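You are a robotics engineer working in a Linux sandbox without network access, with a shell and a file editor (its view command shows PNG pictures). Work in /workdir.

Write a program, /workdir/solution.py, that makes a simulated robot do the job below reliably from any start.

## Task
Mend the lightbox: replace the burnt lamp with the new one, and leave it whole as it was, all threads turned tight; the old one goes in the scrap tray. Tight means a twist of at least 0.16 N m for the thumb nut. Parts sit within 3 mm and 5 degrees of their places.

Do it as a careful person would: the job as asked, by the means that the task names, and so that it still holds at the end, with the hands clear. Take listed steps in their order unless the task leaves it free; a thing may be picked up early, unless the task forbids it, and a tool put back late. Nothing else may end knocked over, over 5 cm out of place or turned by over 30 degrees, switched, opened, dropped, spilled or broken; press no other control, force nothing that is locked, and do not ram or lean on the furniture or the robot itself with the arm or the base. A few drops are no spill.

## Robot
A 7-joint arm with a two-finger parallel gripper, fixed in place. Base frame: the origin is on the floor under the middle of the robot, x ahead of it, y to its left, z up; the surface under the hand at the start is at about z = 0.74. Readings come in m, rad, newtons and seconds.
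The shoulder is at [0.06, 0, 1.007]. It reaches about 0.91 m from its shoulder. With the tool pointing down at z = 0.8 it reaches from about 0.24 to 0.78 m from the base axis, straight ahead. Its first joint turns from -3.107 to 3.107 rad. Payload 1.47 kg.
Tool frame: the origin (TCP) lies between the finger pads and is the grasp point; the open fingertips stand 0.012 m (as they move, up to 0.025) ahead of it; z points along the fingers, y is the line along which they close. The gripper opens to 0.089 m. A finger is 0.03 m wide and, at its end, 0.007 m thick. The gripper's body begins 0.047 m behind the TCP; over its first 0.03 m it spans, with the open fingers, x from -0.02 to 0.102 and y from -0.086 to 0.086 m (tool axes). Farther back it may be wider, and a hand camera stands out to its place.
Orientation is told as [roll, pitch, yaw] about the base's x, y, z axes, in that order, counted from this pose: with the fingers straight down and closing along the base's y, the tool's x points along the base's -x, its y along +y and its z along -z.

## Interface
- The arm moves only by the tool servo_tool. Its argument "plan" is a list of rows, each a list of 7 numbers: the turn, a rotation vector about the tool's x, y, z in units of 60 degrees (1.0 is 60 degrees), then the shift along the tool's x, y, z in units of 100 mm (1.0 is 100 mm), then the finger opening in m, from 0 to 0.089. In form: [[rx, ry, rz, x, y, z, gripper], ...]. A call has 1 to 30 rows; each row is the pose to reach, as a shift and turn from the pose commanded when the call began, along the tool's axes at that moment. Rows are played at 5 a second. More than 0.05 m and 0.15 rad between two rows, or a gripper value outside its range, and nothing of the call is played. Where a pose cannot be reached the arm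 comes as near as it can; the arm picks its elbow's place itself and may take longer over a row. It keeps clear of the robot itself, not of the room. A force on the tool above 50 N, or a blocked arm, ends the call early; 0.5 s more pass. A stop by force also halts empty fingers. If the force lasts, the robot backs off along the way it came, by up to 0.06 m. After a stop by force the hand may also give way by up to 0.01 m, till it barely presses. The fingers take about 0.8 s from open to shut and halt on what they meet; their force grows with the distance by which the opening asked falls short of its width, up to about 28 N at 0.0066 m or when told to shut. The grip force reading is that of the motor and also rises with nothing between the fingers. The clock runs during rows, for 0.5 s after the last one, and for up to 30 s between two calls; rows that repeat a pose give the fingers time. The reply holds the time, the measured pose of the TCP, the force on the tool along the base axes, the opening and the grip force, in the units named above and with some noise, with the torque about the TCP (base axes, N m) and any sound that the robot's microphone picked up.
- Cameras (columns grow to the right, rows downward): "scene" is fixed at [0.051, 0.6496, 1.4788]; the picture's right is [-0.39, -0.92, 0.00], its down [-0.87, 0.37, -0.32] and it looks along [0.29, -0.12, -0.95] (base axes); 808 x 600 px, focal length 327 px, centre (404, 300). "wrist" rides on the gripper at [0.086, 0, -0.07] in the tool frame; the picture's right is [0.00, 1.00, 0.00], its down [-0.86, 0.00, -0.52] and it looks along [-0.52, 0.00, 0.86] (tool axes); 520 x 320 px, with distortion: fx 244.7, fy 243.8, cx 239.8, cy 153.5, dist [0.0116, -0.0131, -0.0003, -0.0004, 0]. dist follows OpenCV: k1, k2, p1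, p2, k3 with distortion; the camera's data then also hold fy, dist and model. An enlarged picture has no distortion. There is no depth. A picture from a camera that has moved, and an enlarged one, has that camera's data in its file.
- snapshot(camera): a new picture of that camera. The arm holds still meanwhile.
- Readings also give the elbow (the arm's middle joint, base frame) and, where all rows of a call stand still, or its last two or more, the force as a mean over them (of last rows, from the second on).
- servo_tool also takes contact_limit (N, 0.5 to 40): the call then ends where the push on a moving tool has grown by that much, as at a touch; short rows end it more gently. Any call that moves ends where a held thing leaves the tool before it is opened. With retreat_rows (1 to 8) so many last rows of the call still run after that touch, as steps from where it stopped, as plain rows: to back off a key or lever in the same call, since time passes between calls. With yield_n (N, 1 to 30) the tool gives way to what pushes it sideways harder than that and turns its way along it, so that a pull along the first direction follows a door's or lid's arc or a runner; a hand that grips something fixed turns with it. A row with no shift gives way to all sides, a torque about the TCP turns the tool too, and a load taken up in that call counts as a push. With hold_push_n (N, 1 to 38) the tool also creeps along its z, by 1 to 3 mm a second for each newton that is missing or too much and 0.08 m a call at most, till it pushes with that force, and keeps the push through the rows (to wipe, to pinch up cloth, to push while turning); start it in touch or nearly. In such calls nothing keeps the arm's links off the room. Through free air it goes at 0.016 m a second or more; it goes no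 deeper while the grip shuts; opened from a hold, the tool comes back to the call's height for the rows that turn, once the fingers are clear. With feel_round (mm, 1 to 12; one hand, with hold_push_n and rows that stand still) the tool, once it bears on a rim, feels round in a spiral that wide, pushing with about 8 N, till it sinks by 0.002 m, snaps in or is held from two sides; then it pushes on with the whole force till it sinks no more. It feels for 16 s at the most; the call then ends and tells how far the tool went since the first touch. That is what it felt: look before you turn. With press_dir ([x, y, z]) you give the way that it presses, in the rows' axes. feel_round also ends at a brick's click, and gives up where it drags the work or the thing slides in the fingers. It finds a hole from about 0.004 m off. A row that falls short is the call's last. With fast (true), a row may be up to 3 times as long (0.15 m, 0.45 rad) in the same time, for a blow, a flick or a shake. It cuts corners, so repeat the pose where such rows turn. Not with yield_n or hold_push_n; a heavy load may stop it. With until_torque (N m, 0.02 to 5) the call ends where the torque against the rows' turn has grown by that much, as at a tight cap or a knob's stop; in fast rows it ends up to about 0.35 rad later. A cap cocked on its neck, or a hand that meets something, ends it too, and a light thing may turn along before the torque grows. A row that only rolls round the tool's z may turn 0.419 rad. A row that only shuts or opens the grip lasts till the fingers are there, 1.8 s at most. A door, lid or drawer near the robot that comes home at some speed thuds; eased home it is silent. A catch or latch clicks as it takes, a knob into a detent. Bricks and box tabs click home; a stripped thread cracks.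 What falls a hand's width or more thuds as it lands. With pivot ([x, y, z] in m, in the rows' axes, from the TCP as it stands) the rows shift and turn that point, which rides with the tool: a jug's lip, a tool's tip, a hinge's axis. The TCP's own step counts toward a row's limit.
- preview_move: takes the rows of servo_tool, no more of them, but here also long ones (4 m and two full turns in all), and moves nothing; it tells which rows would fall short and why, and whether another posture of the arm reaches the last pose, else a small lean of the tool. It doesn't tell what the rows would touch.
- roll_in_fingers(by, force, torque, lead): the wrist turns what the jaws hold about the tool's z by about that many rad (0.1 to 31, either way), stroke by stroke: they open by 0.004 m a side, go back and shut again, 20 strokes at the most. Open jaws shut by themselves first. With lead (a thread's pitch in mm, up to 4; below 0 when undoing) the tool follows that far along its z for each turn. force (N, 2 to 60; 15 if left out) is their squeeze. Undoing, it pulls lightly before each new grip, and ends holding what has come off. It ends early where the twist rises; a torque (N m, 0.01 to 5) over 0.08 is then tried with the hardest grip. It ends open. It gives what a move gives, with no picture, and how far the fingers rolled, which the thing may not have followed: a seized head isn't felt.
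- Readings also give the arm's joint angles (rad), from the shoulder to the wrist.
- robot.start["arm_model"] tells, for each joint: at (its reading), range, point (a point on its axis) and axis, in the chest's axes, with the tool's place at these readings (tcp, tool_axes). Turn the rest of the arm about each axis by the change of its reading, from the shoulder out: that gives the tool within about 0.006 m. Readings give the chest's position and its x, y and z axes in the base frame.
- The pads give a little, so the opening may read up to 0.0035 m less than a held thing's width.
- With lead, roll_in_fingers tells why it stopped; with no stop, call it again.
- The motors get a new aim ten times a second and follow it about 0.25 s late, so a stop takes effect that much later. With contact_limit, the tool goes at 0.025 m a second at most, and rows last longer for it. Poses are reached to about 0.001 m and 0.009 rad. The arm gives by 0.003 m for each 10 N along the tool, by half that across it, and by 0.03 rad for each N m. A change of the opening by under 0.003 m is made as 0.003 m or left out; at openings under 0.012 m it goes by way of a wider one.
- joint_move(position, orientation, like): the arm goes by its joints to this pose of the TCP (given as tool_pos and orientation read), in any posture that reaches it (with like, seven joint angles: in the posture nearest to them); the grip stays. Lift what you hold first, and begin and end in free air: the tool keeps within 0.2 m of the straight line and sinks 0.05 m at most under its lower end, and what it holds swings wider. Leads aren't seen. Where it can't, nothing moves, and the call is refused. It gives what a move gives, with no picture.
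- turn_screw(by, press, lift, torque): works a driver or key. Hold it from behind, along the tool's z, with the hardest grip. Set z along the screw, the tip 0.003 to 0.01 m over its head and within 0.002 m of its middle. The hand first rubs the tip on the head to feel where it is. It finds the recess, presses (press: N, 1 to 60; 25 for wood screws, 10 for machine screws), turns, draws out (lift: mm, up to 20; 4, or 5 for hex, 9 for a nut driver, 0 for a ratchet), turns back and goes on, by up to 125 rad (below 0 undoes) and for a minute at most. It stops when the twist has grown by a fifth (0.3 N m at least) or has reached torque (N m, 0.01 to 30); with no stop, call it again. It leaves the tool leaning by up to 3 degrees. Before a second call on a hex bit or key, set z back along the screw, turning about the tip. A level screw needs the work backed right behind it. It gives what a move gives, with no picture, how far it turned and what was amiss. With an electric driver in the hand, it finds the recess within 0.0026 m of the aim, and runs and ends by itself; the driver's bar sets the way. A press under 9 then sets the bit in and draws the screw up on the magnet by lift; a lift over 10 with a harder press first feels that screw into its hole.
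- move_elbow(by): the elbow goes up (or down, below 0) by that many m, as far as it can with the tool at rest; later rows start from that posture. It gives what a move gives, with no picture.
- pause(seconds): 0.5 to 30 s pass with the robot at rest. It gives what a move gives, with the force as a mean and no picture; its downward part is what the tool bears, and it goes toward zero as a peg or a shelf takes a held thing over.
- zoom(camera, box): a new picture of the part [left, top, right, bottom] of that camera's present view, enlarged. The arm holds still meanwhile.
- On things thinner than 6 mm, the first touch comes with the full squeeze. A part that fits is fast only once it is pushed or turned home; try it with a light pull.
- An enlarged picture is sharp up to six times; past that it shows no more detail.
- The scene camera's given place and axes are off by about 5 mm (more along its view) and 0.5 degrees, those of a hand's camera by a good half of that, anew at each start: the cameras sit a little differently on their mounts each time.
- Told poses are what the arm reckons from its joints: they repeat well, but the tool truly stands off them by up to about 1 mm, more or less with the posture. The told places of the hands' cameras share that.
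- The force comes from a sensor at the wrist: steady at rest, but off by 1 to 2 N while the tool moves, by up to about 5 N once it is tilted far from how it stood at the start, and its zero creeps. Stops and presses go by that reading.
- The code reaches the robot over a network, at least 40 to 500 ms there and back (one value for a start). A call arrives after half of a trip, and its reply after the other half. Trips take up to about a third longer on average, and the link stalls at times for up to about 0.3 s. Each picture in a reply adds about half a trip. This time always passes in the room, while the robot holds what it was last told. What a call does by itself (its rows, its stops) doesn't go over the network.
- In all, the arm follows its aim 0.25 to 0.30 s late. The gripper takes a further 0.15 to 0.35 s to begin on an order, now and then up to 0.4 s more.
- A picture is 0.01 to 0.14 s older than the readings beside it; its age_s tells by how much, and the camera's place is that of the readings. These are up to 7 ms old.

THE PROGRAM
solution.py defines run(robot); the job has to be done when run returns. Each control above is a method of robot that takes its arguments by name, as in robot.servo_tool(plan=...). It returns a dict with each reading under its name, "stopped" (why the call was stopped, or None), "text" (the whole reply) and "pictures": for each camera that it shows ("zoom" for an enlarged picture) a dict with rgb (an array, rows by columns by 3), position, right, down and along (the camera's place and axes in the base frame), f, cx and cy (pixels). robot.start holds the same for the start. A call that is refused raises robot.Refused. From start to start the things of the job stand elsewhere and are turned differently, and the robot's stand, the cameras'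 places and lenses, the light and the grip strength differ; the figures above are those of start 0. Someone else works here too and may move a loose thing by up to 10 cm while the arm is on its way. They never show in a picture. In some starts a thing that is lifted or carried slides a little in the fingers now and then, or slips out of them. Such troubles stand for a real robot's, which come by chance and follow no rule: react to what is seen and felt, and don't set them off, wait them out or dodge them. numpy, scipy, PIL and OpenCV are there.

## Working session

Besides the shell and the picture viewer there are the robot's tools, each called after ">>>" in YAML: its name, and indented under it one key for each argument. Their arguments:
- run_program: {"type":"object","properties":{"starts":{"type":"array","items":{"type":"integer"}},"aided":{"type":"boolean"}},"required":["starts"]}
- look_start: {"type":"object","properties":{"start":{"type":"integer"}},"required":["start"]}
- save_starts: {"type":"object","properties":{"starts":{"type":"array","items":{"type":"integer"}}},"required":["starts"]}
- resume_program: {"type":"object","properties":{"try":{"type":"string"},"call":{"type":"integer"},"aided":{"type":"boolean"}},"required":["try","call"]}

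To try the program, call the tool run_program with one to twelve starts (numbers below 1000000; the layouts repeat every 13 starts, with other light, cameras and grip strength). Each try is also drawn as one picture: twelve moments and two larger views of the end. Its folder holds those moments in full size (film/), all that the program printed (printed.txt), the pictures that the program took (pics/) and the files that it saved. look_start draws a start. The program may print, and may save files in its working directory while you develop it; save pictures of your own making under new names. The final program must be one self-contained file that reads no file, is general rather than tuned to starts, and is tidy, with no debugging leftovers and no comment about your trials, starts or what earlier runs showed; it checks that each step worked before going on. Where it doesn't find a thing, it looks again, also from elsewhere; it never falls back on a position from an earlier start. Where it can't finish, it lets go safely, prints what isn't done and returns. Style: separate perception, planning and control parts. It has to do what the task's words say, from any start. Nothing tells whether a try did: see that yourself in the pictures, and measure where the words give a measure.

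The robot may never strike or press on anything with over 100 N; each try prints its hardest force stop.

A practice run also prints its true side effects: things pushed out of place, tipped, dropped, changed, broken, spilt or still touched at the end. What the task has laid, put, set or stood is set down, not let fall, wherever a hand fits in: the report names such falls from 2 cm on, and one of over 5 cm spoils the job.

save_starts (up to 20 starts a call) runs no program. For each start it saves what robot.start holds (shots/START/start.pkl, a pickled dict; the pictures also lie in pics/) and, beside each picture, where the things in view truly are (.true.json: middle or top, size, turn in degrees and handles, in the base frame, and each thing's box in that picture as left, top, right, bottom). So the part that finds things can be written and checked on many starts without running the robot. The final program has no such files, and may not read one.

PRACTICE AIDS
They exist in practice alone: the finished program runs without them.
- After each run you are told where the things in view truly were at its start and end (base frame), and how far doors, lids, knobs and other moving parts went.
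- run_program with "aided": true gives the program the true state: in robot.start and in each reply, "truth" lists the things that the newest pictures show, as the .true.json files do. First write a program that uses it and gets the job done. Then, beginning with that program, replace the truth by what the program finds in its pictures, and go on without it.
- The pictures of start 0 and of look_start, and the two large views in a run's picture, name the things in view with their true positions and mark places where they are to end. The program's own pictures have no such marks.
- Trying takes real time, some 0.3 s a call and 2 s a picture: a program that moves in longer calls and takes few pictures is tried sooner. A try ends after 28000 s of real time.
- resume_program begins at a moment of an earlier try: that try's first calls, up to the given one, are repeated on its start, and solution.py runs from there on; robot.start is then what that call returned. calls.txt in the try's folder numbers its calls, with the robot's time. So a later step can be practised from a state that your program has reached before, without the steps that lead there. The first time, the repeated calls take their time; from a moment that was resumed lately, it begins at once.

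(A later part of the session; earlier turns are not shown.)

```bash
cd /workdir; cat src/c_perception.py
```

```text
# ---------------------------------------------------------------------------------------------
# Perception: from pictures to poses
# ---------------------------------------------------------------------------------------------

DIRECTIONS = 8
UNSEEN = 0.35           # what an edge or a colour counts for where it is out of sight


class View:
    """One picture and its camera."""

    def __init__(self, picture, correction, grey=None):
        self.rgb = np.float32(picture['rgb'][..., :3])
        self.told = pose(picture['position'])
        axes = np.column_stack([picture['right'], picture['down'], picture['along']])
        self.told[:3, :3] = Rotation.from_matrix(axes).as_matrix()
        self.camera = self.told @ correction
        self.focal = np.array([picture['f'], picture.get('fy', picture['f'])])
        self.centre = np.array([picture['cx'], picture['cy']])
        self.lens = picture.get('dist', np.zeros(5))
        self.grey = self.usual_grey() if grey is None else grey
        self.open = np.zeros(self.rgb.shape[:2], np.uint8)
        self.open[3:-3, 3:-3] = 1

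    def usual_grey(self):
        pixels = self.rgb[::4, ::4].reshape(-1, 3)
        plain = (pixels.max(1) < 1.25 * pixels.min(1)) & (abs(pixels.mean(1) - 120) < 55)
        return np.median(pixels[plain], 0) if plain.sum() > 50 else np.full(3, 120.0)

    def project(self, points, camera=None):
        local = carried(inverse(self.camera if camera is None else camera), points)
        depth = np.maximum(local[..., 2], 1e-3)
        x, y = np.clip(local[..., 0] / depth, -9, 9), np.clip(local[..., 1] / depth, -9, 9)
        k1, k2, p1, p2, k3 = self.lens
        r2 = np.minimum(x * x + y * y, 2.5)
        gain = 1 + r2 * (k1 + r2 * (k2 + r2 * k3))
        bent = np.stack([x * gain + 2 * p1 * x * y + p2 * (r2 + 2 * x * x),
                         y * gain + 2 * p2 * x * y + p1 * (r2 + 2 * y * y)], -1)
        return bent * self.focal + self.centre

    def cover(self, place, blocks, margin=2):
        """Leaves out the part of the picture that these blocks take up, and `margin` pixels round it."""
        for low, high in blocks:
            corners = carried(place, list(itertools.product(*zip(low, high))))
            hull = cv2.convexHull(np.int32(np.round(self.project(corners))))
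            cv2.fillConvexPoly(self.open, hull, 0)
            cv2.polylines(self.open, [hull], True, 0, 2 * margin + 1)

    def read(self, pixels):
        """The colours at a two-dimensional array of pixel places."""
        return cv2.remap(self.rgb, np.float32(pixels), None, cv2.INTER_LINEAR, borderMode=cv2.BORDER_REPLICATE)

    def cells(self, pixels):
        """The rows and columns that are nearest to these pixel places."""
        cells = np.clip(np.round(pixels[..., ::-1]), 0, np.subtract(self.open.shape, 1)).astype(int)
        return cells[..., 0], cells[..., 1]

    def shows(self, pixels):
        return self.open[self.cells(pixels)] > 0

    def strengths(self):
        return edge_strengths(cv2.GaussianBlur(self.rgb, (0, 0), 0.7))

    def traces(self, points, directions):
        """How clearly edges of the picture run through these points in space, in these directions."""
        pixels = self.project(points)
        way = self.project(points + 1e-3 * directions) - pixels
        bins = np.round(np.arctan2(way[..., 0], way[..., 1]) * DIRECTIONS / np.pi).astype(int) % DIRECTIONS
        return np.where(self.shows(pixels), self.strengths[(bins, *self.cells(pixels))], UNSEEN)

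    def likeness(self, rgb, colour):
        """How well these pixel values match the named colour, from 0 to 1, the table being grey."""
        red, green, blue = np.moveaxis(np.log((rgb + 4) / (self.grey + 4)), -1, 0)
        light = (red + green + blue) / 3
        tint = np.maximum(abs(red - blue), 1.5 * abs(red - green))
        if colour == 'red':
            return ramp(red - green, 0.4, 0.7)
        if colour == 'blue':
            return ramp(blue - red, 0.3, 0.6)
        if colour == 'other than blue':
            return ramp(blue - red, 0.6, 0.3)
        if colour == 'brown':
            return ramp(red - blue, 0.2, 0.45) * ramp(red - green, 0.8, 0.6)
        if colour == 'yellow':
            return ramp(red - blue, 0.12, 0.3)
        if colour == 'white':
            return ramp(light, 0.1, 0.35) * ramp(tint, 0.45, 0.3)
        if colour == 'paper':
            return ramp(light, 0.22, 0.38) * ramp(tint, 0.2, 0.12)
        if colour == 'dark':
            return ramp(light, -0.1, -0.45) * ramp(tint, 0.5, 0.3)
        return ramp(tint, 0.2, 0.1) * ramp(light, -0.9, -0.65) * ramp(light, 0.42, 0.3)


def square(place, reach, cell):
    """A grid of points in the pose's x-y plane; the first index runs along x, the second along y."""
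    steps = np.arange(-round(reach / cell), round(reach / cell) + 1) * cell
    x, y = np.meshgrid(steps, steps, indexing='ij')
    return carried(place, np.stack([x, y, np.zeros_like(x)], -1))


def edge_strengths(rgb, step=1):
    """How clearly the cells of a picture lie on an edge of each direction, counted from its first axis."""
    gx, gy = np.gradient(rgb, axis=(0, 1))
    scale = 3 * (rgb.mean(2) + 30) ** 2
    xx, xy, yy = [cv2.blur((a * b).sum(2) / scale, (3, 3))[::step, ::step] for a, b in ((gx, gx), (gx, gy), (gy, gy))]
    turns = np.float32(np.arange(DIRECTIONS) * np.pi / DIRECTIONS)[:, None, None]
    along = np.maximum(np.cos(turns) ** 2 * xx + np.sin(2 * turns) * xy + np.sin(turns) ** 2 * yy, 0)
    sharp = np.maximum(np.sqrt(np.maximum(xx + yy - along, 0)) - np.sqrt(along), 0)
    return sharp ** 2 / (sharp ** 2 + 0.018 ** 2)


def top_view(views, points, colours):
    """Maps over a level grid, at half its fineness: edges by direction, and the given colours."""
    size = points[::2, ::2].shape[:2]
    maps = {key: np.full(size, 0.25 * 0.01, np.float32) for key in [*range(DIRECTIONS), *colours]}
    count = np.full(size, 0.01, np.float32)
    for view in views:
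        pixels = view.project(points)
        seen = np.float32(view.shows(pixels[::2, ::2]))
        if not seen.any():
            continue
        rgb = cv2.GaussianBlur(view.read(pixels), (0, 0), 0.7)
        for k, strength in enumerate(edge_strengths(rgb, 2)):
            maps[k] += seen * strength
        for colour in colours:
            maps[colour] += seen * view.likeness(rgb[::2, ::2], colour)
        count += seen
    return {key: total / count for key, total in maps.items()}


def candidates(views, shape, around, reach, cell, turns, count):
    """The best matches of the shape among the poses shifted and turned in the plane of `around`."""
    edges = shape.edges[(shape.edges[:, 7] > 0) & ~shape.hidden(shape.edges[:, :3], 10 * UP)]
    edges = edges[::1 + len(edges) // 200]
    lengthwise = abs(edges[:, 3]) > 0.99
    paint = [(colour, spots[~shape.hidden(spots, 10 * UP)]) for colour, spots in shape.paint]
    paint = [(colour, spots) for colour, spots in paint if len(spots)]
    points = np.vstack([edges[:, :3]] + [spots for _, spots in paint])
    colours = [colour for colour, spots in paint for _ in spots]
    share = min(0.5, 1.5 * lengthwise.mean())
    weights = np.concatenate([np.where(lengthwise, share / lengthwise.sum(), (1 - share) / (~lengthwise).sum())]
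                             + [np.full(len(spots), 0.7 / len(spots) / len(paint)) for _, spots in paint])
    heights = np.round(points[:, 2], 4)
    inner, border = round(reach / cell), int(norm(points[:, :2], axis=1).max() / cell) + 2
    maps = {z: top_view(views, square(around @ flat(z=z), (inner + border) * cell, cell / 2), set(colours))
            for z in set(heights)}
    side = 2 * inner + 1
    best, best_turn = np.zeros((side, side), np.float32), np.zeros((side, side))
    for turn in turns:
        starts = border + np.round(carried(flat(yaw=turn), points)[:, :2] / cell).astype(int)
        bins = np.round((np.arctan2(edges[:, 4], edges[:, 3]) + turn) * DIRECTIONS / np.pi).astype(int)
        score = np.zeros_like(best)
        for (i, j), z, key, weight in zip(starts, heights, [*(bins % DIRECTIONS), *colours], weights):
            score += float(weight) * maps[z][key][i:i + side, j:j + side]
        best_turn[score > best] = turn
        best = np.maximum(best, score)
    found = []
    while len(found) < count and best.any():
        i, j = np.unravel_index(best.argmax(), best.shape)
        found.append(around @ flat((i - inner) * cell, (j - inner) * cell, 0, best_turn[i, j]))
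        cv2.circle(best, (int(j), int(i)), 3, 0, -1)
    return found


def match_edges(view, shape, place, reach):
    """Pairs the shape's visible edge points with picture edges up to `reach` pixels beside them.

    Gives the points, the edges' normals in the picture, the pixels found, their strengths and
    which of the edges run lengthwise.
    """
    eye = carried(inverse(place), view.camera[:3, 3])
    points, along, radius = shape.edges[:, :3], shape.edges[:, 3:6], shape.edges[:, 6:7]
    aside = np.cross(along, points - eye)
    points = points + radius * aside / (norm(aside, axis=1, keepdims=True) + 1e-9)
    pixels = view.project(carried(place, points))
    along = view.project(carried(place, points + 1e-3 * along)) - pixels
    along /= norm(along, axis=1, keepdims=True) + 1e-9
    keep = view.shows(pixels) & ~shape.hidden(points, eye)
    points, pixels, along = points[keep], pixels[keep], along[keep]
    normals, lengthwise = along[:, ::-1] * [1, -1], abs(shape.edges[keep, 3]) > 0.99
    if not keep.any():
        return points, normals, pixels, np.zeros(0), lengthwise
    steps = np.arange(-reach - 1, reach + 1.1, 0.5)
    line = pixels[:, None] + steps[:, None] * normals[:, None]
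    profile = sum(view.read(line + shift * along[:, None]) for shift in (-1, 0, 1)) / 3
    slope = norm(profile[:, 2:] - profile[:, :-2], axis=2)
    before, here, after = slope[:, :-2], slope[:, 1:-1], slope[:, 2:]
    strength = here / (profile[:, 2:-2].mean(2) + 30) * (here >= before) * (here > after)
    strength = strength ** 2 / (strength ** 2 + 0.06 ** 2)
    row, peak = np.arange(len(points)), (strength * np.exp(-(steps[2:-2] / reach) ** 2)).argmax(1)
    bend = np.minimum(before - 2 * here + after, -1e-6)[row, peak]
    offset = steps[2:-2][peak] + 0.25 * np.clip((before - after)[row, peak] / bend, -1, 1)
    return points, normals, pixels + offset[:, None] * normals, strength[row, peak], lengthwise


def fit(views, shape, arrange, spreads, reaches=(5, 4, 3, 2, 2, 1.5, 1.5)):
    """The parameters, each about its spread from zero, that lay the shape's edges on the views' edges.

    arrange(parameters, number of the view) gives the poses of the shape and of that view's camera.
    """
    spreads = np.array(spreads, float)
    values = np.zeros(len(spreads))
    for reach in reaches:
        stiffness, pull = np.eye(len(values)), -values
        for number, view in enumerate(views):
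            place, view.camera = arrange(values * spreads, number)
            points, normals, pixels, strength, _ = match_edges(view, shape, place, reach)

            def misses(trial):
                moved, camera = arrange(trial * spreads, number)
                return ((view.project(carried(moved, points), camera) - pixels) * normals).sum(1)

            miss = misses(values)
            slopes = np.column_stack([(misses(values + 0.01 * step) - miss) / 0.01
                                      for step in np.eye(len(values))])
            weights = strength / (1 + (miss / (0.4 * reach)) ** 2) ** 2
            stiffness += slopes.T @ (weights[:, None] * slopes)
            pull -= slopes.T @ (weights * miss)
        values = values + np.linalg.solve(stiffness, pull)
    return values * spreads


def refine(views, shape, place, spreads, **options):
    """The pose near `place` that fits best; spreads are for its x, y, z and its turns about them."""
    cameras = [view.camera for view in views]
    change = fit(views, shape, lambda v, n: (place @ pose(v[:3], v[3:]), cameras[n]), spreads, **options)
    return place @ pose(change[:3], change[3:])


def edge_agreement(views, shape, place):
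    """How well the views' edges bear this pose out, from 0 to 1; the shape's ends count for more."""
    sides, ends = [], []
    for view in views:
        points, _, pixels, strength, lengthwise = match_edges(view, shape, place, 1.5)
        support = strength * ramp(norm(pixels - view.project(carried(place, points)), axis=1), 1.4, 0.7)
        sides.extend(support[lengthwise])
        ends.extend(support[~lengthwise])
    if len(ends) < 4 or len(sides) + len(ends) < 25:
        return 0.0
    return (np.mean(sides + ends) + np.mean(ends)) / 2


def tints(views, shape, place):
    """For each colour of the shape, how well its spots that are in sight have this colour."""
    found = {colour: [] for colour, _ in shape.paint}
    for view in views:
        eye = carried(inverse(place), view.camera[:3, 3])
        for colour, spots in shape.paint:
            pixels = view.project(carried(place, spots))
            pixels = pixels[view.shows(pixels) & ~shape.hidden(spots, eye)]
            if len(pixels):
                found[colour].extend(view.likeness(view.read(pixels[None])[0], colour))
    return list(found.values())


def agreement(views, shape, place):
    """How well the views bear this pose out, from 0 to 1, by the edges and the colours."""
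    return edge_agreement(views, shape, place) * ramp(np.mean(sum(tints(views, shape, place), []) or [1]), 0.1, 0.4)


ON_TABLE = (0.004, 0.004, 0.0005, 0.002, 0.002, 0.04)
UNSURE_HEIGHT = (0.004, 0.004, 0.004, 0.005, 0.005, 0.04)
ASKEW = (0.004, 0.004, 0.004, 0.15, 0.05, 0.04)
HELD_FAST = (0.0007, 0.0007, 0.0005, 0.002, 0.0005, 0.005)
SLID_IN_HAND = (0.0007, 0.0007, 0.002, 0.002, 0.015, 0.005)
NEAR_SEAT = (0.002, 0.002, 0.003, 0.02, 0.02, 0.01)
GOOD_MATCH, FAIR_MATCH = 0.7, 0.5


def score_of(match):
    return match[0]


def best_match(views, shape, guesses, spreads, **options):
    """The agreement and pose of the best fit that starts from one of the guesses."""
    places = [refine(views, shape, guess, spreads, **options) for guess in guesses]
    return max(((agreement(views, shape, place), place) for place in places), key=score_of)


def find_near(view, thing, reach, heights=(0.0,), spreads=ON_TABLE):
    """The agreement and pose of a thing that lies within `reach` of where it was."""
    step = 0.003 / thing.size[0] * 2
    span = np.pi / 2 if reach > 0.03 else 0.1
    turns = [0.0] if thing.round else np.arange(-span, span, step)
    cell = 0.0012 if thing.round else 0.002
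    guesses = [guess for height in heights for guess in
               candidates([view], thing.shape, raised(thing.place, height), reach, cell, turns, 4 if reach > 0.03 else 2)]
    return best_match([view], thing.shape, guesses, spreads)


def find_far(views, thing, around, reach):
    """The agreement and rough pose of a thing anywhere in distant views, each fitted on its own."""
    turns = [0.0] if thing.round else np.arange(0, np.pi, 0.06)
    x, y = thing.size[:2] / 2 + 0.025
    shape = thing.shape + painted('table', lattice(x, 0, 0, 2, 1), lattice(x - 0.025, y, 0, 5, 2))
    guesses = candidates(views, shape, around, reach, 0.002 if thing.round else 0.004, turns, 4)
    return max((best_match([view], thing.shape, guesses, UNSURE_HEIGHT) for view in views),
               key=score_of)


def find_nut(views, nut, reach):
    """The agreement and pose of a nut within `reach` that may lie on top of something."""
    guesses = [guess for height in np.arange(0, 0.06, 0.007)
               for guess in candidates(views, nut.shape, raised(nut.place, height), reach, 0.002, [0.0], 2)]
    return best_match(views, nut.shape, guesses, UNSURE_HEIGHT)


def lines_in_space(views, level):
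    """The ends of the straight edges over the table that one view shows and the others bear out."""
    heights, parts = level + np.arange(0, 0.08, 0.0015), np.linspace(0.05, 0.95, 12)[:, None]
    for view in views:
        found = [cv2.createLineSegmentDetector().detect(np.uint8(view.rgb[..., channel]))[0] for channel in (0, 2)]
        segments = np.vstack([np.zeros((0, 2, 2))] + [each.reshape(-1, 2, 2) for each in found if each is not None])
        for segment in segments[norm(segments[:, 0] - segments[:, 1], axis=1) > 28]:
            if view.shows(segment[0] + parts * (segment[1] - segment[0])).mean() < 0.8:
                continue
            eye, rays = view.camera[:3, 3], np.c_[(segment - view.centre) / view.focal, [1, 1]] @ view.camera[:3, :3].T
            starts, ends = (eye + ray * ((heights - eye[2]) / min(ray[2], -0.1))[:, None] for ray in rays)
            ways = (ends - starts[:, None])[:, :, None]
            lengths = norm(ways, axis=-1, keepdims=True)
            points = starts[:, None, None] + parts * ways
            score = np.mean([other.traces(points, ways / lengths).mean(-1) for other in views if other is not view], 0)
            score = cv2.GaussianBlur(score - 0.1 * abs(ways / lengths)[..., 0, 2], (0, 0), 1)
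            for _ in range(3):
                i, j = np.unravel_index(score.argmax(), score.shape)
                if score[i, j] > 0.5:
                    yield score[i, j], starts[i], ends[j]
                cv2.circle(score, (int(j), int(i)), 5, 0, -1)


def poses_along(views, part, start, end, level):
    """Scores and poses of the whole part with one of its long edges on this line."""
    shape, way = part.whole, (end - start) * np.sign((end - start) @ part.place[:3, 0])
    line = flat(*(start + end) / 2, np.arctan2(way[1], way[0])) @ pose(turn=(0, -np.arcsin(way[2] / norm(way)), 0))
    slack = (part.size[0] - norm(way)) / 2 + 0.006
    shifts = np.arange(-slack, slack, 0.002)[:, None, None] * line[:3, 0]
    lengthwise = abs(shape.edges[:, 3]) > 0.99
    edges = np.vstack([shape.edges[lengthwise][::4], shape.edges[~lengthwise][::3]])
    for (y, z), roll in itertools.product(np.unique(shape.edges[lengthwise, 1:3].round(4), axis=0),
                                          np.arange(-24, 24) * np.pi / 24):
        place = line @ rolled(roll) @ pose((0, -y, -z))
        points = carried(place, edges[:, :3])
        clear = points[:, 2].min() + shifts[:, 0, 2] > level - 0.004
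        if not clear.any() or not part.sided and abs(roll) > 1.6:
            continue
        traces = []
        for view in views:
            seen = ~shape.hidden(edges[:, :3], carried(inverse(place), view.camera[:3, 3]))
            traces.append(view.traces(points[seen] + shifts[clear], edges[seen, 3:6] @ place[:3, :3].T))
        scores = np.hstack(traces).mean(1)
        yield scores.max(), pose(shifts[clear][scores.argmax(), 0]) @ place


def loose_lines(views, part, reach, world):
    """The clearest lines in space near the part's last place that lie on nothing known."""
    lines = []
    for _, start, end in sorted(lines_in_space(views, world.level), key=score_of, reverse=True):
        points = np.linspace(start, end, 5)
        clearances = np.min([points[:, 2] - world.level] + [other.clearance(points) for other in world.lying(part)], 0)
        if (np.median(clearances) > 0.004 and 0.025 < norm(end - start) < part.size[0] + 0.01
                and norm(points[2, :2] - part.place[:2, 3]) < reach + part.size[0] / 2
                and all(norm(np.cross(points - a, (b - a) / norm(b - a)), axis=1).max() > 0.003 for a, b in lines)):
            lines.append((start, end))
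    return lines[:12]


def find_astray(views, part, reach, world):
    """The agreement and pose of the whole of a long part within `reach`, however it lies."""
    def fitted(guess):
        place = refine(views, part.whole, guess, ASKEW, reaches=(4, 3, 2, 2, 1.5))
        colours = np.mean([np.mean(each or [UNSEEN]) for each in tints(views, part.whole, place)])
        return edge_agreement(views, part.whole, place) * (0.6 + 0.4 * colours), place

    guesses = []
    for _, guess in sorted((guess for line in loose_lines(views, part, reach, world)
                            for guess in poses_along(views, part, *line, world.level)), key=score_of, reverse=True):
        if len(guesses) < 12 and all(apart(guess, other) > 0.005 or guess[:3, 2] @ other[:3, 2] < 0.95
                                     for other in guesses):
            guesses.append(guess)
    if not guesses:
        return 0.0, part.place
    _, width, height = part.upright_size
    nudges = [rolled(roll, y, height / 2) for roll in (0.12, -0.12) for y in (width / 2, -width / 2)]
    nudges += [pose(0.003 * sign * axis) for axis in np.eye(3) for sign in (1, -1)]
    faces = [rolled(quarter * np.pi / 2, 0, height / 2) for quarter in (1, 2, 3) if part.sided]
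    best = max(map(fitted, guesses), key=score_of)
    for changes in (nudges, faces, nudges):
        best = max([best] + [fitted(best[1] @ change) for change in changes], key=score_of)
    return best


def find_in_hand(view, part, expected):
    """The agreement and pose of a held part: as expected, unless it has clearly slid down in the fingers."""
    fast = best_match([view], part.shape, [expected], HELD_FAST)
    if fast[0] > GOOD_MATCH + 0.15:
        return fast
    pinch = carried(view.tool, [0, 0, tip_depth(part.size[1]) - 0.005])
    overhang = np.cross(UP, expected[:3, 3] - pinch)
    guesses = [pose(pinch - drop * UP, sag * overhang) @ pose(-pinch) @ expected
               for drop in (0.0, 0.0025, 0.005, 0.008) for sag in ((0,) if part.round else (0, 2, 4))]
    slid = best_match([view], part.shape, guesses, SLID_IN_HAND)
    return slid if slid[0] > max(FAIR_MATCH + 0.1, fast[0] + 0.08) else fast


def calibrate(views, sightings, shape, level):
    """The hand camera's true pose in its told frame, and the place of the thing that all views show.

    The sightings are the thing's poses as each view gives them alone. None where they disagree.
    """
    rows = np.vstack([np.c_[-view.told[:3, :3], np.eye(3)[:, :2]] for view in views])
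    seen = np.concatenate([place[:3, 3] - level * UP for place in sightings])
    solution = np.linalg.lstsq(rows, seen, rcond=None)[0]
    if abs(rows @ solution - seen).max() > 0.004:
        return None
    mount, place = pose(solution[:3]), flat(*solution[3:], level, yaw_of(sightings[0]))

    def arrange(v, number):
        return place @ flat(v[6], v[7], 0, v[8]), views[number].told @ mount @ pose(v[:3], v[3:6])

    found = fit(views, shape, arrange, [0.002] * 3 + [0.005] * 3 + [0.002, 0.002, 0.01], (4, 3, 3, 2, 2, 1.5, 1.5))
    return mount @ pose(found[:3], found[3:6]), arrange(found, 0)[0]


def grey_round(view, place):
    """The table's colour in a view, taken round a thing that lies on it; None if that is out of sight."""
    turns = np.linspace(0, 2 * np.pi, 200)
    pixels = view.project(carried(place, np.c_[0.17 * np.cos(turns), 0.075 * np.sin(turns), 0 * turns]))
    pixels = pixels[view.shows(pixels)]
    return np.median(view.read(pixels[None])[0], 0) if len(pixels) > 100 else None


def disc(radius):
    return cv2.getStructuringElement(cv2.MORPH_ELLIPSE, (2 * radius + 1,) * 2)


class Table:
    """Maps of the table: the distance to anything but bare top, and to the tall standing cards."""
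    CELL, REACH = 0.005, 1.2

    def __init__(self, views, level, things):
        self.points = square(flat(z=level), self.REACH, self.CELL)
        bare_votes, votes = np.zeros((2, *self.points.shape[:2]))
        tall = np.zeros(votes.shape, np.uint8)
        for view in map(copy.deepcopy, views):
            for thing in things:
                x, y, z = thing.size / [2, 2, 1] + 0.008
                view.cover(thing.place, [[(-x, -y, 0), (x, y, z)]])
            pixels = view.project(self.points)
            seen, rgb = view.shows(pixels), cv2.blur(view.read(pixels), (2, 2))
            bare_votes += seen & (view.likeness(rgb, 'table') > 0.3)
            votes += seen
            paper = cv2.morphologyEx(np.uint8(seen & (view.likeness(rgb, 'paper') > 0.5)), cv2.MORPH_OPEN, disc(1))
            for patch in cv2.findContours(paper, cv2.RETR_EXTERNAL, cv2.CHAIN_APPROX_SIMPLE)[0]:
                if cv2.contourArea(patch) * self.CELL ** 2 > 0.006:
                    cv2.fillConvexPoly(tall, cv2.convexHull(patch), 1)
        bare = (votes > 1) & (bare_votes > 0.7 * votes)
        for thing in things:
            bare |= (thing.distance(self.points) < 0.03) & (bare_votes >= 0.7 * votes)
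        bare = cv2.morphologyEx(np.uint8(bare), cv2.MORPH_CLOSE, disc(5)) > 0
        self.bare = self.signed_distance(bare & (tall == 0))
        self.tall = self.signed_distance(tall == 0)

    def signed_distance(self, inside):
        inner, outer = (cv2.distanceTransform(np.uint8(mask), cv2.DIST_L2, 5) for mask in (inside, ~inside))
        return np.clip((inner - outer) * self.CELL, -1, 1)

    def rule_out(self, thing):
        """Notes that the table is not free where this thing would lie."""
        self.bare = np.minimum(self.bare, thing.distance(self.points))

    def at(self, grid, points):
        cells = np.clip(np.round((points[..., :2] + self.REACH) / self.CELL).astype(int), 0, len(grid) - 1)
        return grid[cells[..., 0], cells[..., 1]]


class Eyes:
    """Takes pictures and knows the cameras."""

    def __init__(self, robot):
        self.robot = robot
        self.sample = robot.start['pictures']['wrist']
        self.correction = np.eye(4)
        self.mask_margin = 12
        self.grey = None
        self.mount = inverse(tool_pose(robot.start)) @ View(self.sample, self.correction).told
        self.mounts = [self.mount]

    def correct(self, correction):
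        self.correction, self.mask_margin = correction, 2

    def scene(self):
        return View(self.robot.snapshot(camera='scene')['pictures']['scene'], np.eye(4))

    def hand(self, tool, gap):
        """A new view from the hand, with the fingers left out; its `tool` is where the hand was."""
        view = View(self.robot.snapshot(camera='wrist')['pictures']['wrist'], self.correction, self.grey)
        self.mounts.append(inverse(tool) @ view.told)
        self.mount = mean_pose(self.mounts)
        view.tool = view.told @ inverse(self.mount)
        view.cover(view.tool, finger_blocks(gap), self.mask_margin)
        return view

    def field(self, gap, world):
        """A view in the tool's own frame that tells what the fingers and their load leave in sight."""
        view = View(self.sample, self.correction)
        view.camera = self.mount @ self.correction
        view.cover(np.eye(4), finger_blocks(gap), self.mask_margin)
        if world.held:
            view.cover(world.grasp, world.held.shape.blocks)
        return view
```

```bash
cd /workdir; cat src/d_planning.py src/e_control.py
```

```text
# ---------------------------------------------------------------------------------------------
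# Planning: reach, clearance, paths, view points, grasps and free places
# ---------------------------------------------------------------------------------------------

ARM_LENGTH, WRIST_OFFSET, HAND_LENGTH = 0.6488, 0.076, 0.247
NEAREST, FARTHEST = 0.30, 0.685     # from the shoulder's axis, for fine work with the hand upright
ROLL_LIMIT = 2.4
CARD_SLOPE = 2.0                    # the standing cards lean back: rise over run
PASS_HEIGHT = 0.070                 # of the fingertips and their load, for passing over the things


def straight(start, goal, step, turn_step=0.12):
    """Evenly spaced poses on the straight way to the goal, without the start."""
    shift, turn = goal[:3, 3] - start[:3, 3], turn_of(inverse(start) @ goal)
    count = max(1, int(np.ceil(max(norm(shift) / step, norm(turn) / turn_step) - 1e-6)))
    return [pose(shift * k / count) @ start @ pose(turn=turn * k / count) for k in range(1, count + 1)]


def blend(start, goal, part):
    """The level pose that lies this part of the way to the goal."""
    x, y, z = start[:3, 3] + part * (goal[:3, 3] - start[:3, 3])
    return flat(x, y, z, yaw_of(start) + part * wrap(yaw_of(goal) - yaw_of(start)))


def cheapest(options, surcharge):
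    """The best (cost, option) once surcharges are added; the options come cheapest first."""
    best = np.inf, None
    for cost, option in options:
        if cost >= best[0]:
            break
        best = min(best, (cost + surcharge(option), option), key=cost_of)
    return best


def cost_of(option):
    return option[0]


class Planner:
    """Chooses poses and paths from what the world holds; it moves nothing.

    The hand's roll is its heading against the line from the shoulder: at 0 its camera is on the far side.
    """

    def __init__(self, world, shoulder):
        self.world, self.shoulder = world, shoulder

    def bearing(self, points):
        return np.arctan2(points[..., 1] - self.shoulder[1], points[..., 0] - self.shoulder[0])

    def radius(self, points):
        return norm(points[..., :2] - self.shoulder[:2], axis=-1)

    def point(self, bearing, radius, z):
        return np.array([*(self.shoulder[:2] + radius * np.array([np.cos(bearing), np.sin(bearing)])), z])

    def outward(self, position, angle):
        """The lean that points the fingers away from the shoulder by this angle."""
        bearing = self.bearing(position)
        return angle * np.array([np.sin(bearing), -np.cos(bearing), 0])

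    def hand(self, position, roll, lean=(0, 0, 0)):
        return pose(position, lean) @ flat(yaw=self.bearing(position) + roll) @ FINGERS_DOWN

    def roll_and_lean(self, tool):
        axis = np.cross(-UP, tool[:3, 2])
        lean = axis / (norm(axis) + 1e-12) * np.arcsin(min(1.0, norm(axis)))
        return wrap(yaw_of(pose(turn=-lean) @ tool) - self.bearing(tool[:3, 3])), lean

    def spare_reach(self, tool):
        wrist = tool[:3, 3] - HAND_LENGTH * tool[:3, 2]
        way = self.shoulder - wrist
        along = way @ tool[:3, 2]
        outer = ARM_LENGTH - np.hypot(along, norm(way - along * tool[:3, 2]) - WRIST_OFFSET)
        return min(outer, self.radius(wrist) - 0.22)

    def card_clearance(self, points):
        table = self.world.table
        if table is None:
            return 1.0
        height = points[:, 2] - self.world.level
        return np.where(height > 0.28, 1.0, table.at(table.tall, points) + height / CARD_SLOPE).min()

    def strain(self, tool, gap, spare=0.012):
        """By how much the hand at this pose overreaches, rolls too far or comes too near a card."""
        points = [HAND_BODY, finger_points(gap)[::5]]
        if self.world.held:
            points.append(carried(self.world.grasp, self.world.held.footprint()))
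        return (max(0, spare - self.spare_reach(tool))
                + 0.1 * max(0, abs(self.roll_and_lean(tool)[0]) - ROLL_LIMIT)
                + max(0, 0.005 - self.card_clearance(carried(tool, np.vstack(points)))))

    def crowding(self, tool, gap, but):
        """By how much the hand at this pose comes too near the things round it."""
        points = carried(tool, np.vstack([HAND_BODY, finger_points(gap)]))
        worst = 0.0
        for thing in self.world.lying(but):
            local = carried(inverse(thing.place), points)[:, None]
            low, high = thing.shape.blocks[:, 0], thing.shape.blocks[:, 1]
            worst = max(worst, 0.002 - np.maximum(low - local, local - high).max(2).min())
        return worst

    def passing(self, tool, gap):
        """This pose, raised as far as the hand and its load need for passing over the things."""
        world = self.world
        points = [finger_points(gap), HAND_BODY]
        if world.held:
            points.append(carried(world.grasp, world.held.footprint()))
        return raised(tool, max(0.0, world.level + PASS_HEIGHT - carried(tool, np.vstack(points))[:, 2].min()))

    def route(self, start, goal, gap, roll=None):
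        """Poses that lead up from the start, over the things and round the cards, and down to the goal."""
        (start_roll, start_lean), (goal_roll, goal_lean) = self.roll_and_lean(start), self.roll_and_lean(goal)
        if roll is not None:
            start_roll = roll + wrap(start_roll - roll)
        shift = goal[:3, 3] - start[:3, 3]
        if norm(shift[:2]) < 0.004 and norm(turn_of(inverse(start) @ goal)) < 0.03:
            return straight(start, goal, 0.02)
        count = int(max(norm(shift) / 0.03, abs(goal_roll - start_roll) / 0.12, norm(goal_lean - start_lean) / 0.1))
        ways = []
        for bulge in (0, 0.04, 0.08, 0.12, -0.08):
            way = []
            for part in np.linspace(0, 1, count + 3):
                position = start[:3, 3] + part * shift
                inward = self.radius(position) - bulge * min(1, 3 * part, 3 - 3 * part)
                tool = self.hand(self.point(self.bearing(position), inward, position[2]),
                                 start_roll + part * (goal_roll - start_roll),
                                 start_lean + part * (goal_lean - start_lean))
                way.append(self.passing(tool, gap))
            ways.append((sum(self.strain(tool, gap, 0.005) for tool in way) + 0.02 * abs(bulge), way))
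            if ways[-1][0] == 0:
                break
        way = min(ways, key=cost_of)[1]
        corners = [start, way[0], *way, way[-1], goal]
        return [tool for here, there in zip(corners, corners[1:]) for tool in straight(here, there, 0.03, 0.14)]

    def vantage(self, field, spots, heading, height, gap, turns=(0, 0.6, -0.6, 1.2, -1.2, 1.8, -1.8)):
        """The pose, near this heading and height, from which the hand's camera sees the spots best."""
        middle = spots.mean(0)
        leans = (0,) if self.world.held else (0, 0.3, 0.6)
        options = []
        for turn, ahead, aside, angle in itertools.product(turns, np.arange(-0.16, 0.13, 0.02),
                                                           (0, 0.045, -0.045, 0.09, -0.09), leans):
            position = carried(flat(*middle[:2], self.world.level + height, heading + turn), [ahead, aside, 0])
            tool = pose(position, self.outward(position, angle)) @ flat(yaw=heading + turn) @ FINGERS_DOWN
            local = carried(inverse(tool), spots)
            unseen = 1 - field.shows(field.project(local)).mean()
            distance = norm(local - field.camera[:3, 3], axis=1).mean()
            options.append((unseen + distance + 0.1 * abs(turn) + 0.15 * angle, tool))
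        return cheapest(sorted(options, key=cost_of), lambda tool: 200 * self.strain(tool, gap))[1]

    @staticmethod
    def grip_pose(thing, heading, shift, pitch=0.0, tip=0.0, grip=None):
        """The tool's pose in the thing's frame when it holds the thing with this lean."""
        depth = tip_depth(thing.size[1])
        turned = flat(yaw=heading) @ pose(turn=(tip, 0, 0)) @ pose(turn=(0, -pitch, 0)) @ FINGERS_DOWN
        pinch = carried(turned, [-min(0.010, 0.025 * pitch), 0, depth - 0.005])
        half = thing.size[1] / 2 + (0.016 if tip else 0)
        lowest = carried(turned, lattice(0.015, half, depth, 2, 2))[:, 2].min()
        return flat(shift - pinch[0], -pinch[1], (thing.grip if grip is None else grip) - lowest) @ turned

    def opening_for(self, thing, tool, extra=0.0):
        """The widest useful opening that fits between the thing's neighbours, and its crowding."""
        options = [(self.crowding(tool, thing.size[1] + extra + play, thing), -play) for play in (0.016, 0.010, 0.006)]
        crowding, play = min(options)
        return thing.size[1] + extra - play, crowding

    def upright_grasp(self, thing, goal=None):
        """The best tool pose and opening for taking the thing from above, or None.

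        With a goal, the hand has to be able to bring the thing there too.
        """
        if thing.round:
            square_on = self.bearing(thing.place[:3, 3]) - yaw_of(thing.place)
            holds = [(square_on + roll, 0.0, 0.0) for roll in np.arange(-4, 5) * 0.4]
        else:
            holds = [(heading, np.cos(heading) * (thing.shift + more), more)
                     for heading in (0, np.pi) for more in (0, 0.02, 0.04)]
        options = []
        for (heading, shift, more), higher in itertools.product(holds, (0, 0.003, 0.006)):
            if higher and thing.grip + higher > thing.size[2] - 0.0045:
                continue
            hold = self.grip_pose(thing, heading, shift, grip=thing.grip + higher)
            tool = thing.place @ hold
            opening, crowding = self.opening_for(thing, tool)
            strain = self.strain(tool, opening, 0.02)
            rolls = [self.roll_and_lean(tool)[0]]
            if goal is not None:
                strain += self.strain(goal @ hold, opening, 0.02)
                rolls.append(self.roll_and_lean(goal @ hold)[0])
            if strain < 0.005:
                cost = 300 * (strain + crowding) + 150 * higher + 20 * more + 0.3 * max(map(abs, rolls))
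                options.append((cost, tool, opening))
        return min(options, key=cost_of)[1:] if options else None

    def leaning_grasp(self, thing, grip):
        """The tool pose, opening and resulting grasp for a thing that an upright hand cannot take.

        A narrow, light thing may also be taken askew or from the side: the closing jaws square it up.
        """
        narrow = thing.size[1] < 0.02
        ends = thing.size[0] / 2 - (0.017 if narrow else 0.09)
        headings = ([self.bearing(thing.place[:3, 3]) - yaw_of(thing.place) + turn for turn in (0, 0.4, -0.4)]
                    if thing.round else (0, np.pi))
        options = []
        for heading, shift, pitch, skew, tip in itertools.product(
                headings, (0,) if thing.round else np.linspace(-ends, ends, 5), np.arange(0, 0.95, 0.15),
                np.arange(-3, 4) * 0.17 if narrow else (0,), (0, 0.17, -0.17, 0.34, -0.34) if narrow else (0,)):
            tool = thing.place @ self.grip_pose(thing, heading + skew, shift, pitch, tip, grip)
            cost = 0.5 * pitch + 1.5 * abs(skew) + 3 * abs(tip) + 3 * abs(shift)
            options.append((cost + 300 * max(0, 0.012 - self.spare_reach(tool)), tool, skew,
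                            self.grip_pose(thing, heading, shift, pitch, 0, grip)))
        best, best_cost = None, np.inf
        for cost, tool, skew, hold in sorted(options, key=cost_of):
            if cost < best_cost:
                opening, crowding = self.opening_for(thing, tool, 0.038 * abs(skew))
                cost += 300 * (crowding + self.strain(tool, opening))
            if cost < best_cost:
                best, best_cost = (tool, opening, inverse(hold)), cost
        return best if best_cost < 8 else None

    def slide_grasp(self, handle, goal):
        """The tool pose, opening and grasp for sliding the lightbox, held by `handle`, to the goal."""
        options = []
        for heading, shift, pitch in itertools.product((0, np.pi), np.arange(-3, 4) * 0.018, (0, 0.2, 0.4, 0.6)):
            hold = self.grip_pose(handle, heading, shift, pitch)
            tool, opening = handle.place @ hold, handle.size[1] + 0.014
            trouble = (self.strain(tool, opening) + self.strain(goal @ hold, opening)
                       + sum(self.crowding(place @ hold, opening, self.world.box) for place in (handle.place, goal)))
            cost = 300 * trouble + 10 * abs(shift) + 3 * pitch + 0.1 * abs(self.roll_and_lean(tool)[0])
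            options.append((cost, tool, opening, inverse(hold)))
        return min(options, key=cost_of)[1:]

    def room(self, but):
        """The map of the distance to the nearest thing or to the end of the bare table."""
        table = self.world.table
        return np.min([table.bare] + [thing.distance(table.points) for thing in self.world.lying(but)], 0)

    def layings(self, thing, room, near, reach, yaws):
        """Ways to lay the thing round `near`: their positions, their yaws and the room round each."""
        middles = square(flat(*near[:2, 3], self.world.level), reach, 0.01).reshape(-1, 3)
        rooms = [self.world.table.at(room, middles[:, None] + carried(flat(yaw=yaw), thing.footprint())).min(1)
                 for yaw in yaws]
        return np.tile(middles, (len(yaws), 1)), np.repeat(yaws, len(middles)), np.concatenate(rooms)

    def free_place(self, thing, hold, spoken_for=()):
        """A free place near the lightbox for the thing, or None; `hold` is the tool's pose in its frame."""
        table, near = self.world.table, self.world.box.place
        room = np.min([self.room(thing)] + [other.distance(table.points) for other in spoken_for], 0)
        heading = yaw_of(hold)
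        yaws = [self.bearing(near[:3, 3]) - heading] if thing.round else np.arange(0, 2 * np.pi, np.pi / 18)
        middles, yaws, rooms = self.layings(thing, room, near, 0.45, yaws)
        radius, roll = self.radius(middles), abs(wrap(yaws + heading - self.bearing(middles)))
        costs = (40 * np.maximum(0.04 - rooms, 0) + 300 * np.maximum(0.018 - rooms, 0)
                 + norm(middles[:, :2] - near[:2, 3], axis=1) + 0.05 * roll + 3 * np.maximum(roll - 1.7, 0)
                 + 3 * np.maximum(radius - 0.58, 0) + 100 * np.maximum(radius - FARTHEST + 0.025, 0)
                 + 100 * np.maximum(NEAREST + 0.03 - radius, 0)
                 + 10 * np.maximum(0.16 - table.at(table.tall, middles), 0))
        places = ((costs[k], flat(*middles[k], yaws[k])) for k in costs.argsort()[:3000] if rooms[k] > 0.005)
        gap = thing.size[1] + 0.016
        return cheapest(places, lambda place: 200 * self.strain(place @ hold, gap)
                        + 500 * self.crowding(place @ hold, gap, thing))[1]

    def awkwardness(self, middles, yaws):
        """How badly the lightbox would stand here for turning its nuts with the hand upright."""
        table = self.world.table
        along = STUD_X * np.stack([np.cos(yaws), np.sin(yaws), 0 * yaws], -1)
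        studs = np.stack([middles + along, middles - along])
        radius = self.radius(studs)
        return (np.maximum(radius - FARTHEST, 0) + np.maximum(NEAREST - radius, 0)
                + np.maximum(0.09 - table.at(table.tall, studs), 0)).max(0)

    def box_is_workable(self):
        place = self.world.box.place
        return self.awkwardness(place[:3, 3], yaw_of(place)) < 0.005

    def box_place(self, near, workable):
        """The place nearest to `near` that the lightbox can be slid to; if asked, one good for working."""
        box, table = self.world.box, self.world.table
        room = self.room(box)
        turns = np.arange(-10, 11) * 0.08
        middles, yaws, rooms = self.layings(box, room, near, 0.25, yaw_of(near) + turns)
        cost = norm(middles[:, :2] - near[:2, 3], axis=1) + 0.15 * abs(yaws - yaw_of(near))
        if workable:
            cost += 30 * self.awkwardness(middles, yaws) + 4 * np.maximum(0.03 - rooms, 0)
        least = min(0.01, *(table.at(room, carried(place, box.footprint())).min() for place in (box.place, near)))
        least = max(least, -0.02) - 0.003
        for best in (index for index in cost.argsort() if rooms[index] > least):
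            goal = flat(*middles[best], yaws[best])
            swept = [carried(blend(box.place, goal, part), box.footprint()) for part in np.linspace(0.1, 1, 10)]
            if table.at(room, np.vstack(swept)).min() > least:
                return goal
        return box.place


# ---------------------------------------------------------------------------------------------
# Control: the arm, its touch and its grip
# ---------------------------------------------------------------------------------------------

class Mishap(Exception):
    """A step went wrong in a way that a new look and a new try may mend."""


class NotDone(Exception):
    """A step cannot be done."""


STROKE = 3.0            # the turn of a nut for each grip
STROKE_LEAD = THREAD_PITCH * STROKE / (2 * np.pi)
NUT_PLAY = 0.011        # how much wider than a nut the fingers open between strokes
SPIRAL_PITCH = 0.0012
GIVE = 0.0003           # how far the arm gives along the tool, for each newton


class Arm:
    """Moves the tool through absolute poses; `aim` is the pose that the arm was last told to hold."""

    def __init__(self, robot):
        self.robot = robot
        self.reading = robot.start
        self.aim = self.tool
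        self.opening = WIDE_OPEN if self.reading['finger_force'] < 3 and self.gap > 0.085 else self.gap
        self.loaded = False

    @property
    def tool(self):
        return tool_pose(self.reading)

    @property
    def gap(self):
        return self.reading['finger_gap']

    @property
    def roll(self):
        return -self.reading['joint angles'][6]

    @property
    def load(self):
        """The mean force and the torque on the tool in the last still rows."""
        return np.array(self.reading.get('mean force', self.reading['ft_force'])), np.array(self.reading['moment'])

    def play(self, poses, openings=None, **options):
        """Plays the poses as rows. True if all were reached, False if the arm was stopped."""
        rows = list(zip(poses, [self.opening] * len(poses) if openings is None else openings))
        while rows:
            steps = [inverse(self.aim) @ tool for tool, _ in rows[:30]]
            steps = list(itertools.takewhile(lambda step: norm(turn_of(step)) < 3.1, steps))
            sent, rows = rows[:len(steps)], rows[len(steps):]
            self.reading = self.robot.servo_tool(
                plan=[[*map(float, turn_of(step) / (np.pi / 3)), *map(float, step[:3, 3] / 0.1), float(opening)]
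                      for step, (_, opening) in zip(steps, sent)], **options)
            self.aim, self.opening = sent[-1]
            short = 'out of reach' in self.reading['text']
            if short or self.reading['stopped']:
                self.aim = self.tool
            if self.loaded and self.opening == 0 and self.gap < 0.008:
                self.loaded = False
                raise Mishap('it slipped out of the fingers')
            if short:
                raise Mishap('a pose was out of reach')
            if self.reading['stopped']:
                return False
        return True

    def follow(self, poses, opening=None):
        """Goes along a free way and comes to rest; the opening changes at its end."""
        openings = [self.opening] * len(poses) + [self.opening if opening is None else opening] * 2
        if not self.play(poses + poses[-1:] * 2, openings):
            raise Mishap(f'the arm was stopped: {self.reading["stopped"]}')

    def move(self, goal, step=0.02):
        self.follow(straight(self.aim, goal, step))

    def rest(self):
        self.follow([self.aim])

    def square_up(self, goal):
        """Frees the wrist's last joint by a small swing where it has stuck short of the goal."""
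        for swing in (0.04, -0.04, 0.08):
            if abs(turn_of(inverse(self.tool) @ goal)[2]) < 0.004:
                break
            self.follow([goal @ flat(yaw=swing)] * 2 + [goal])

    def trim_aim(self, tool):
        """Corrects the drift of the aim by a measured pose of the resting tool."""
        self.aim = pose(0.6 * (tool[:3, 3] - self.aim[:3, 3])) @ self.aim

    def feel_to(self, goal, limit=3.0, step=0.003):
        """Goes straight toward the goal until it touches something; True if it did."""
        start = self.aim
        if self.play(straight(start, goal, step), contact_limit=limit):
            return False
        if "row's line" in self.reading['text']:
            way = goal[:3, 3] - start[:3, 3]
            part = (self.tool[:3, 3] - start[:3, 3]) @ way / (way @ way + 1e-12)
            self.aim = pose(part * way) @ start @ pose(turn=np.clip(part, 0, 1) * turn_of(inverse(start) @ goal))
        return True

    def wiggle(self, inner, outer):
        """Presses lightly while it spirals from one radius out to another, and comes back to the middle."""
        start = self.aim
        radii = np.sqrt(np.linspace(inner ** 2, outer ** 2, 26)[1:])
        way = [start @ flat(radius * np.cos(turn), radius * np.sin(turn), 0, 0.008 * np.sin(2.1 * k))
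               for k, (radius, turn) in enumerate(zip(radii, 2 * np.pi * radii / SPIRAL_PITCH))]
        force = self.load[0][2]
        if self.play(way + straight(way[-1], start, outer / 2.9) + [start] * 2, hold_push_n=3.0):
            self.aim = at_height(start, self.tool[2, 3] - GIVE * np.clip(self.load[0][2] - force, 0, 3))

    def set_opening(self, opening):
        self.loaded = False
        self.play([self.aim] * 2, [opening] * 2)

    def grips(self, thing):
        return thing.size[1] - 0.004 < self.gap < norm(thing.size[1:]) + 0.002

    def shut_on(self, thing):
        """Shuts the fingers; True if they then hold something as thick as this thing."""
        self.set_opening(0.0)
        self.loaded = self.grips(thing)
        return self.loaded

    def ease_elbow(self):
        """Brings the elbow back up when it has swung to the side."""
        if abs(self.reading['joint angles'][2]) > 0.45:
            self.reading = self.robot.move_elbow(by=0.3)
            self.aim = self.tool

    def stroke(self, nut, way, rise, **options):
        """Opens, turns back, grips and gives the nut between the fingers one stroke.

        `way` is 1 for undoing and -1 for doing up. The hand stands where the stroke is to end,
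        `rise` short of its height there. False if the stroke was stopped.
        """
        end = self.aim
        back = [end @ flat(yaw=way * STROKE * k / 8) for k in range(9)]
        self.loaded = False
        self.play(back + back[-1:], [nut.size[1] + NUT_PLAY] * 9 + [0.0])
        done = self.play([raised(tool, rise * k / 8) for k, tool in enumerate(back[::-1])], **options)
        if not self.grips(nut):
            raise Mishap('the nut is not between the fingers')
        return done

    def twist(self, by, torque):
        """Turns the nut with the hardest grip; True if the twist rose to the torque. It ends open."""
        self.loaded = False
        self.reading = self.robot.roll_in_fingers(by=by, force=40, torque=torque,
                                                  lead=float(np.sign(by)) * THREAD_PITCH * 1000)
        self.aim, self.opening = self.tool, min(self.gap, WIDE_OPEN)
        why = self.reading['stopped'] or ''
        if 'nothing' in why:
            raise Mishap('the nut is not between the fingers')
        return 'rose to the torque' in why

    def pull(self, distance):
        """Pulls the held thing up a little and lets it back; gives the force that this took."""
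        start = self.aim
        self.rest()
        slack = self.load[0][2]
        self.follow([raised(start, distance)] * 2)
        taut = self.load[0][2]
        self.follow([start])
        return slack - taut
```

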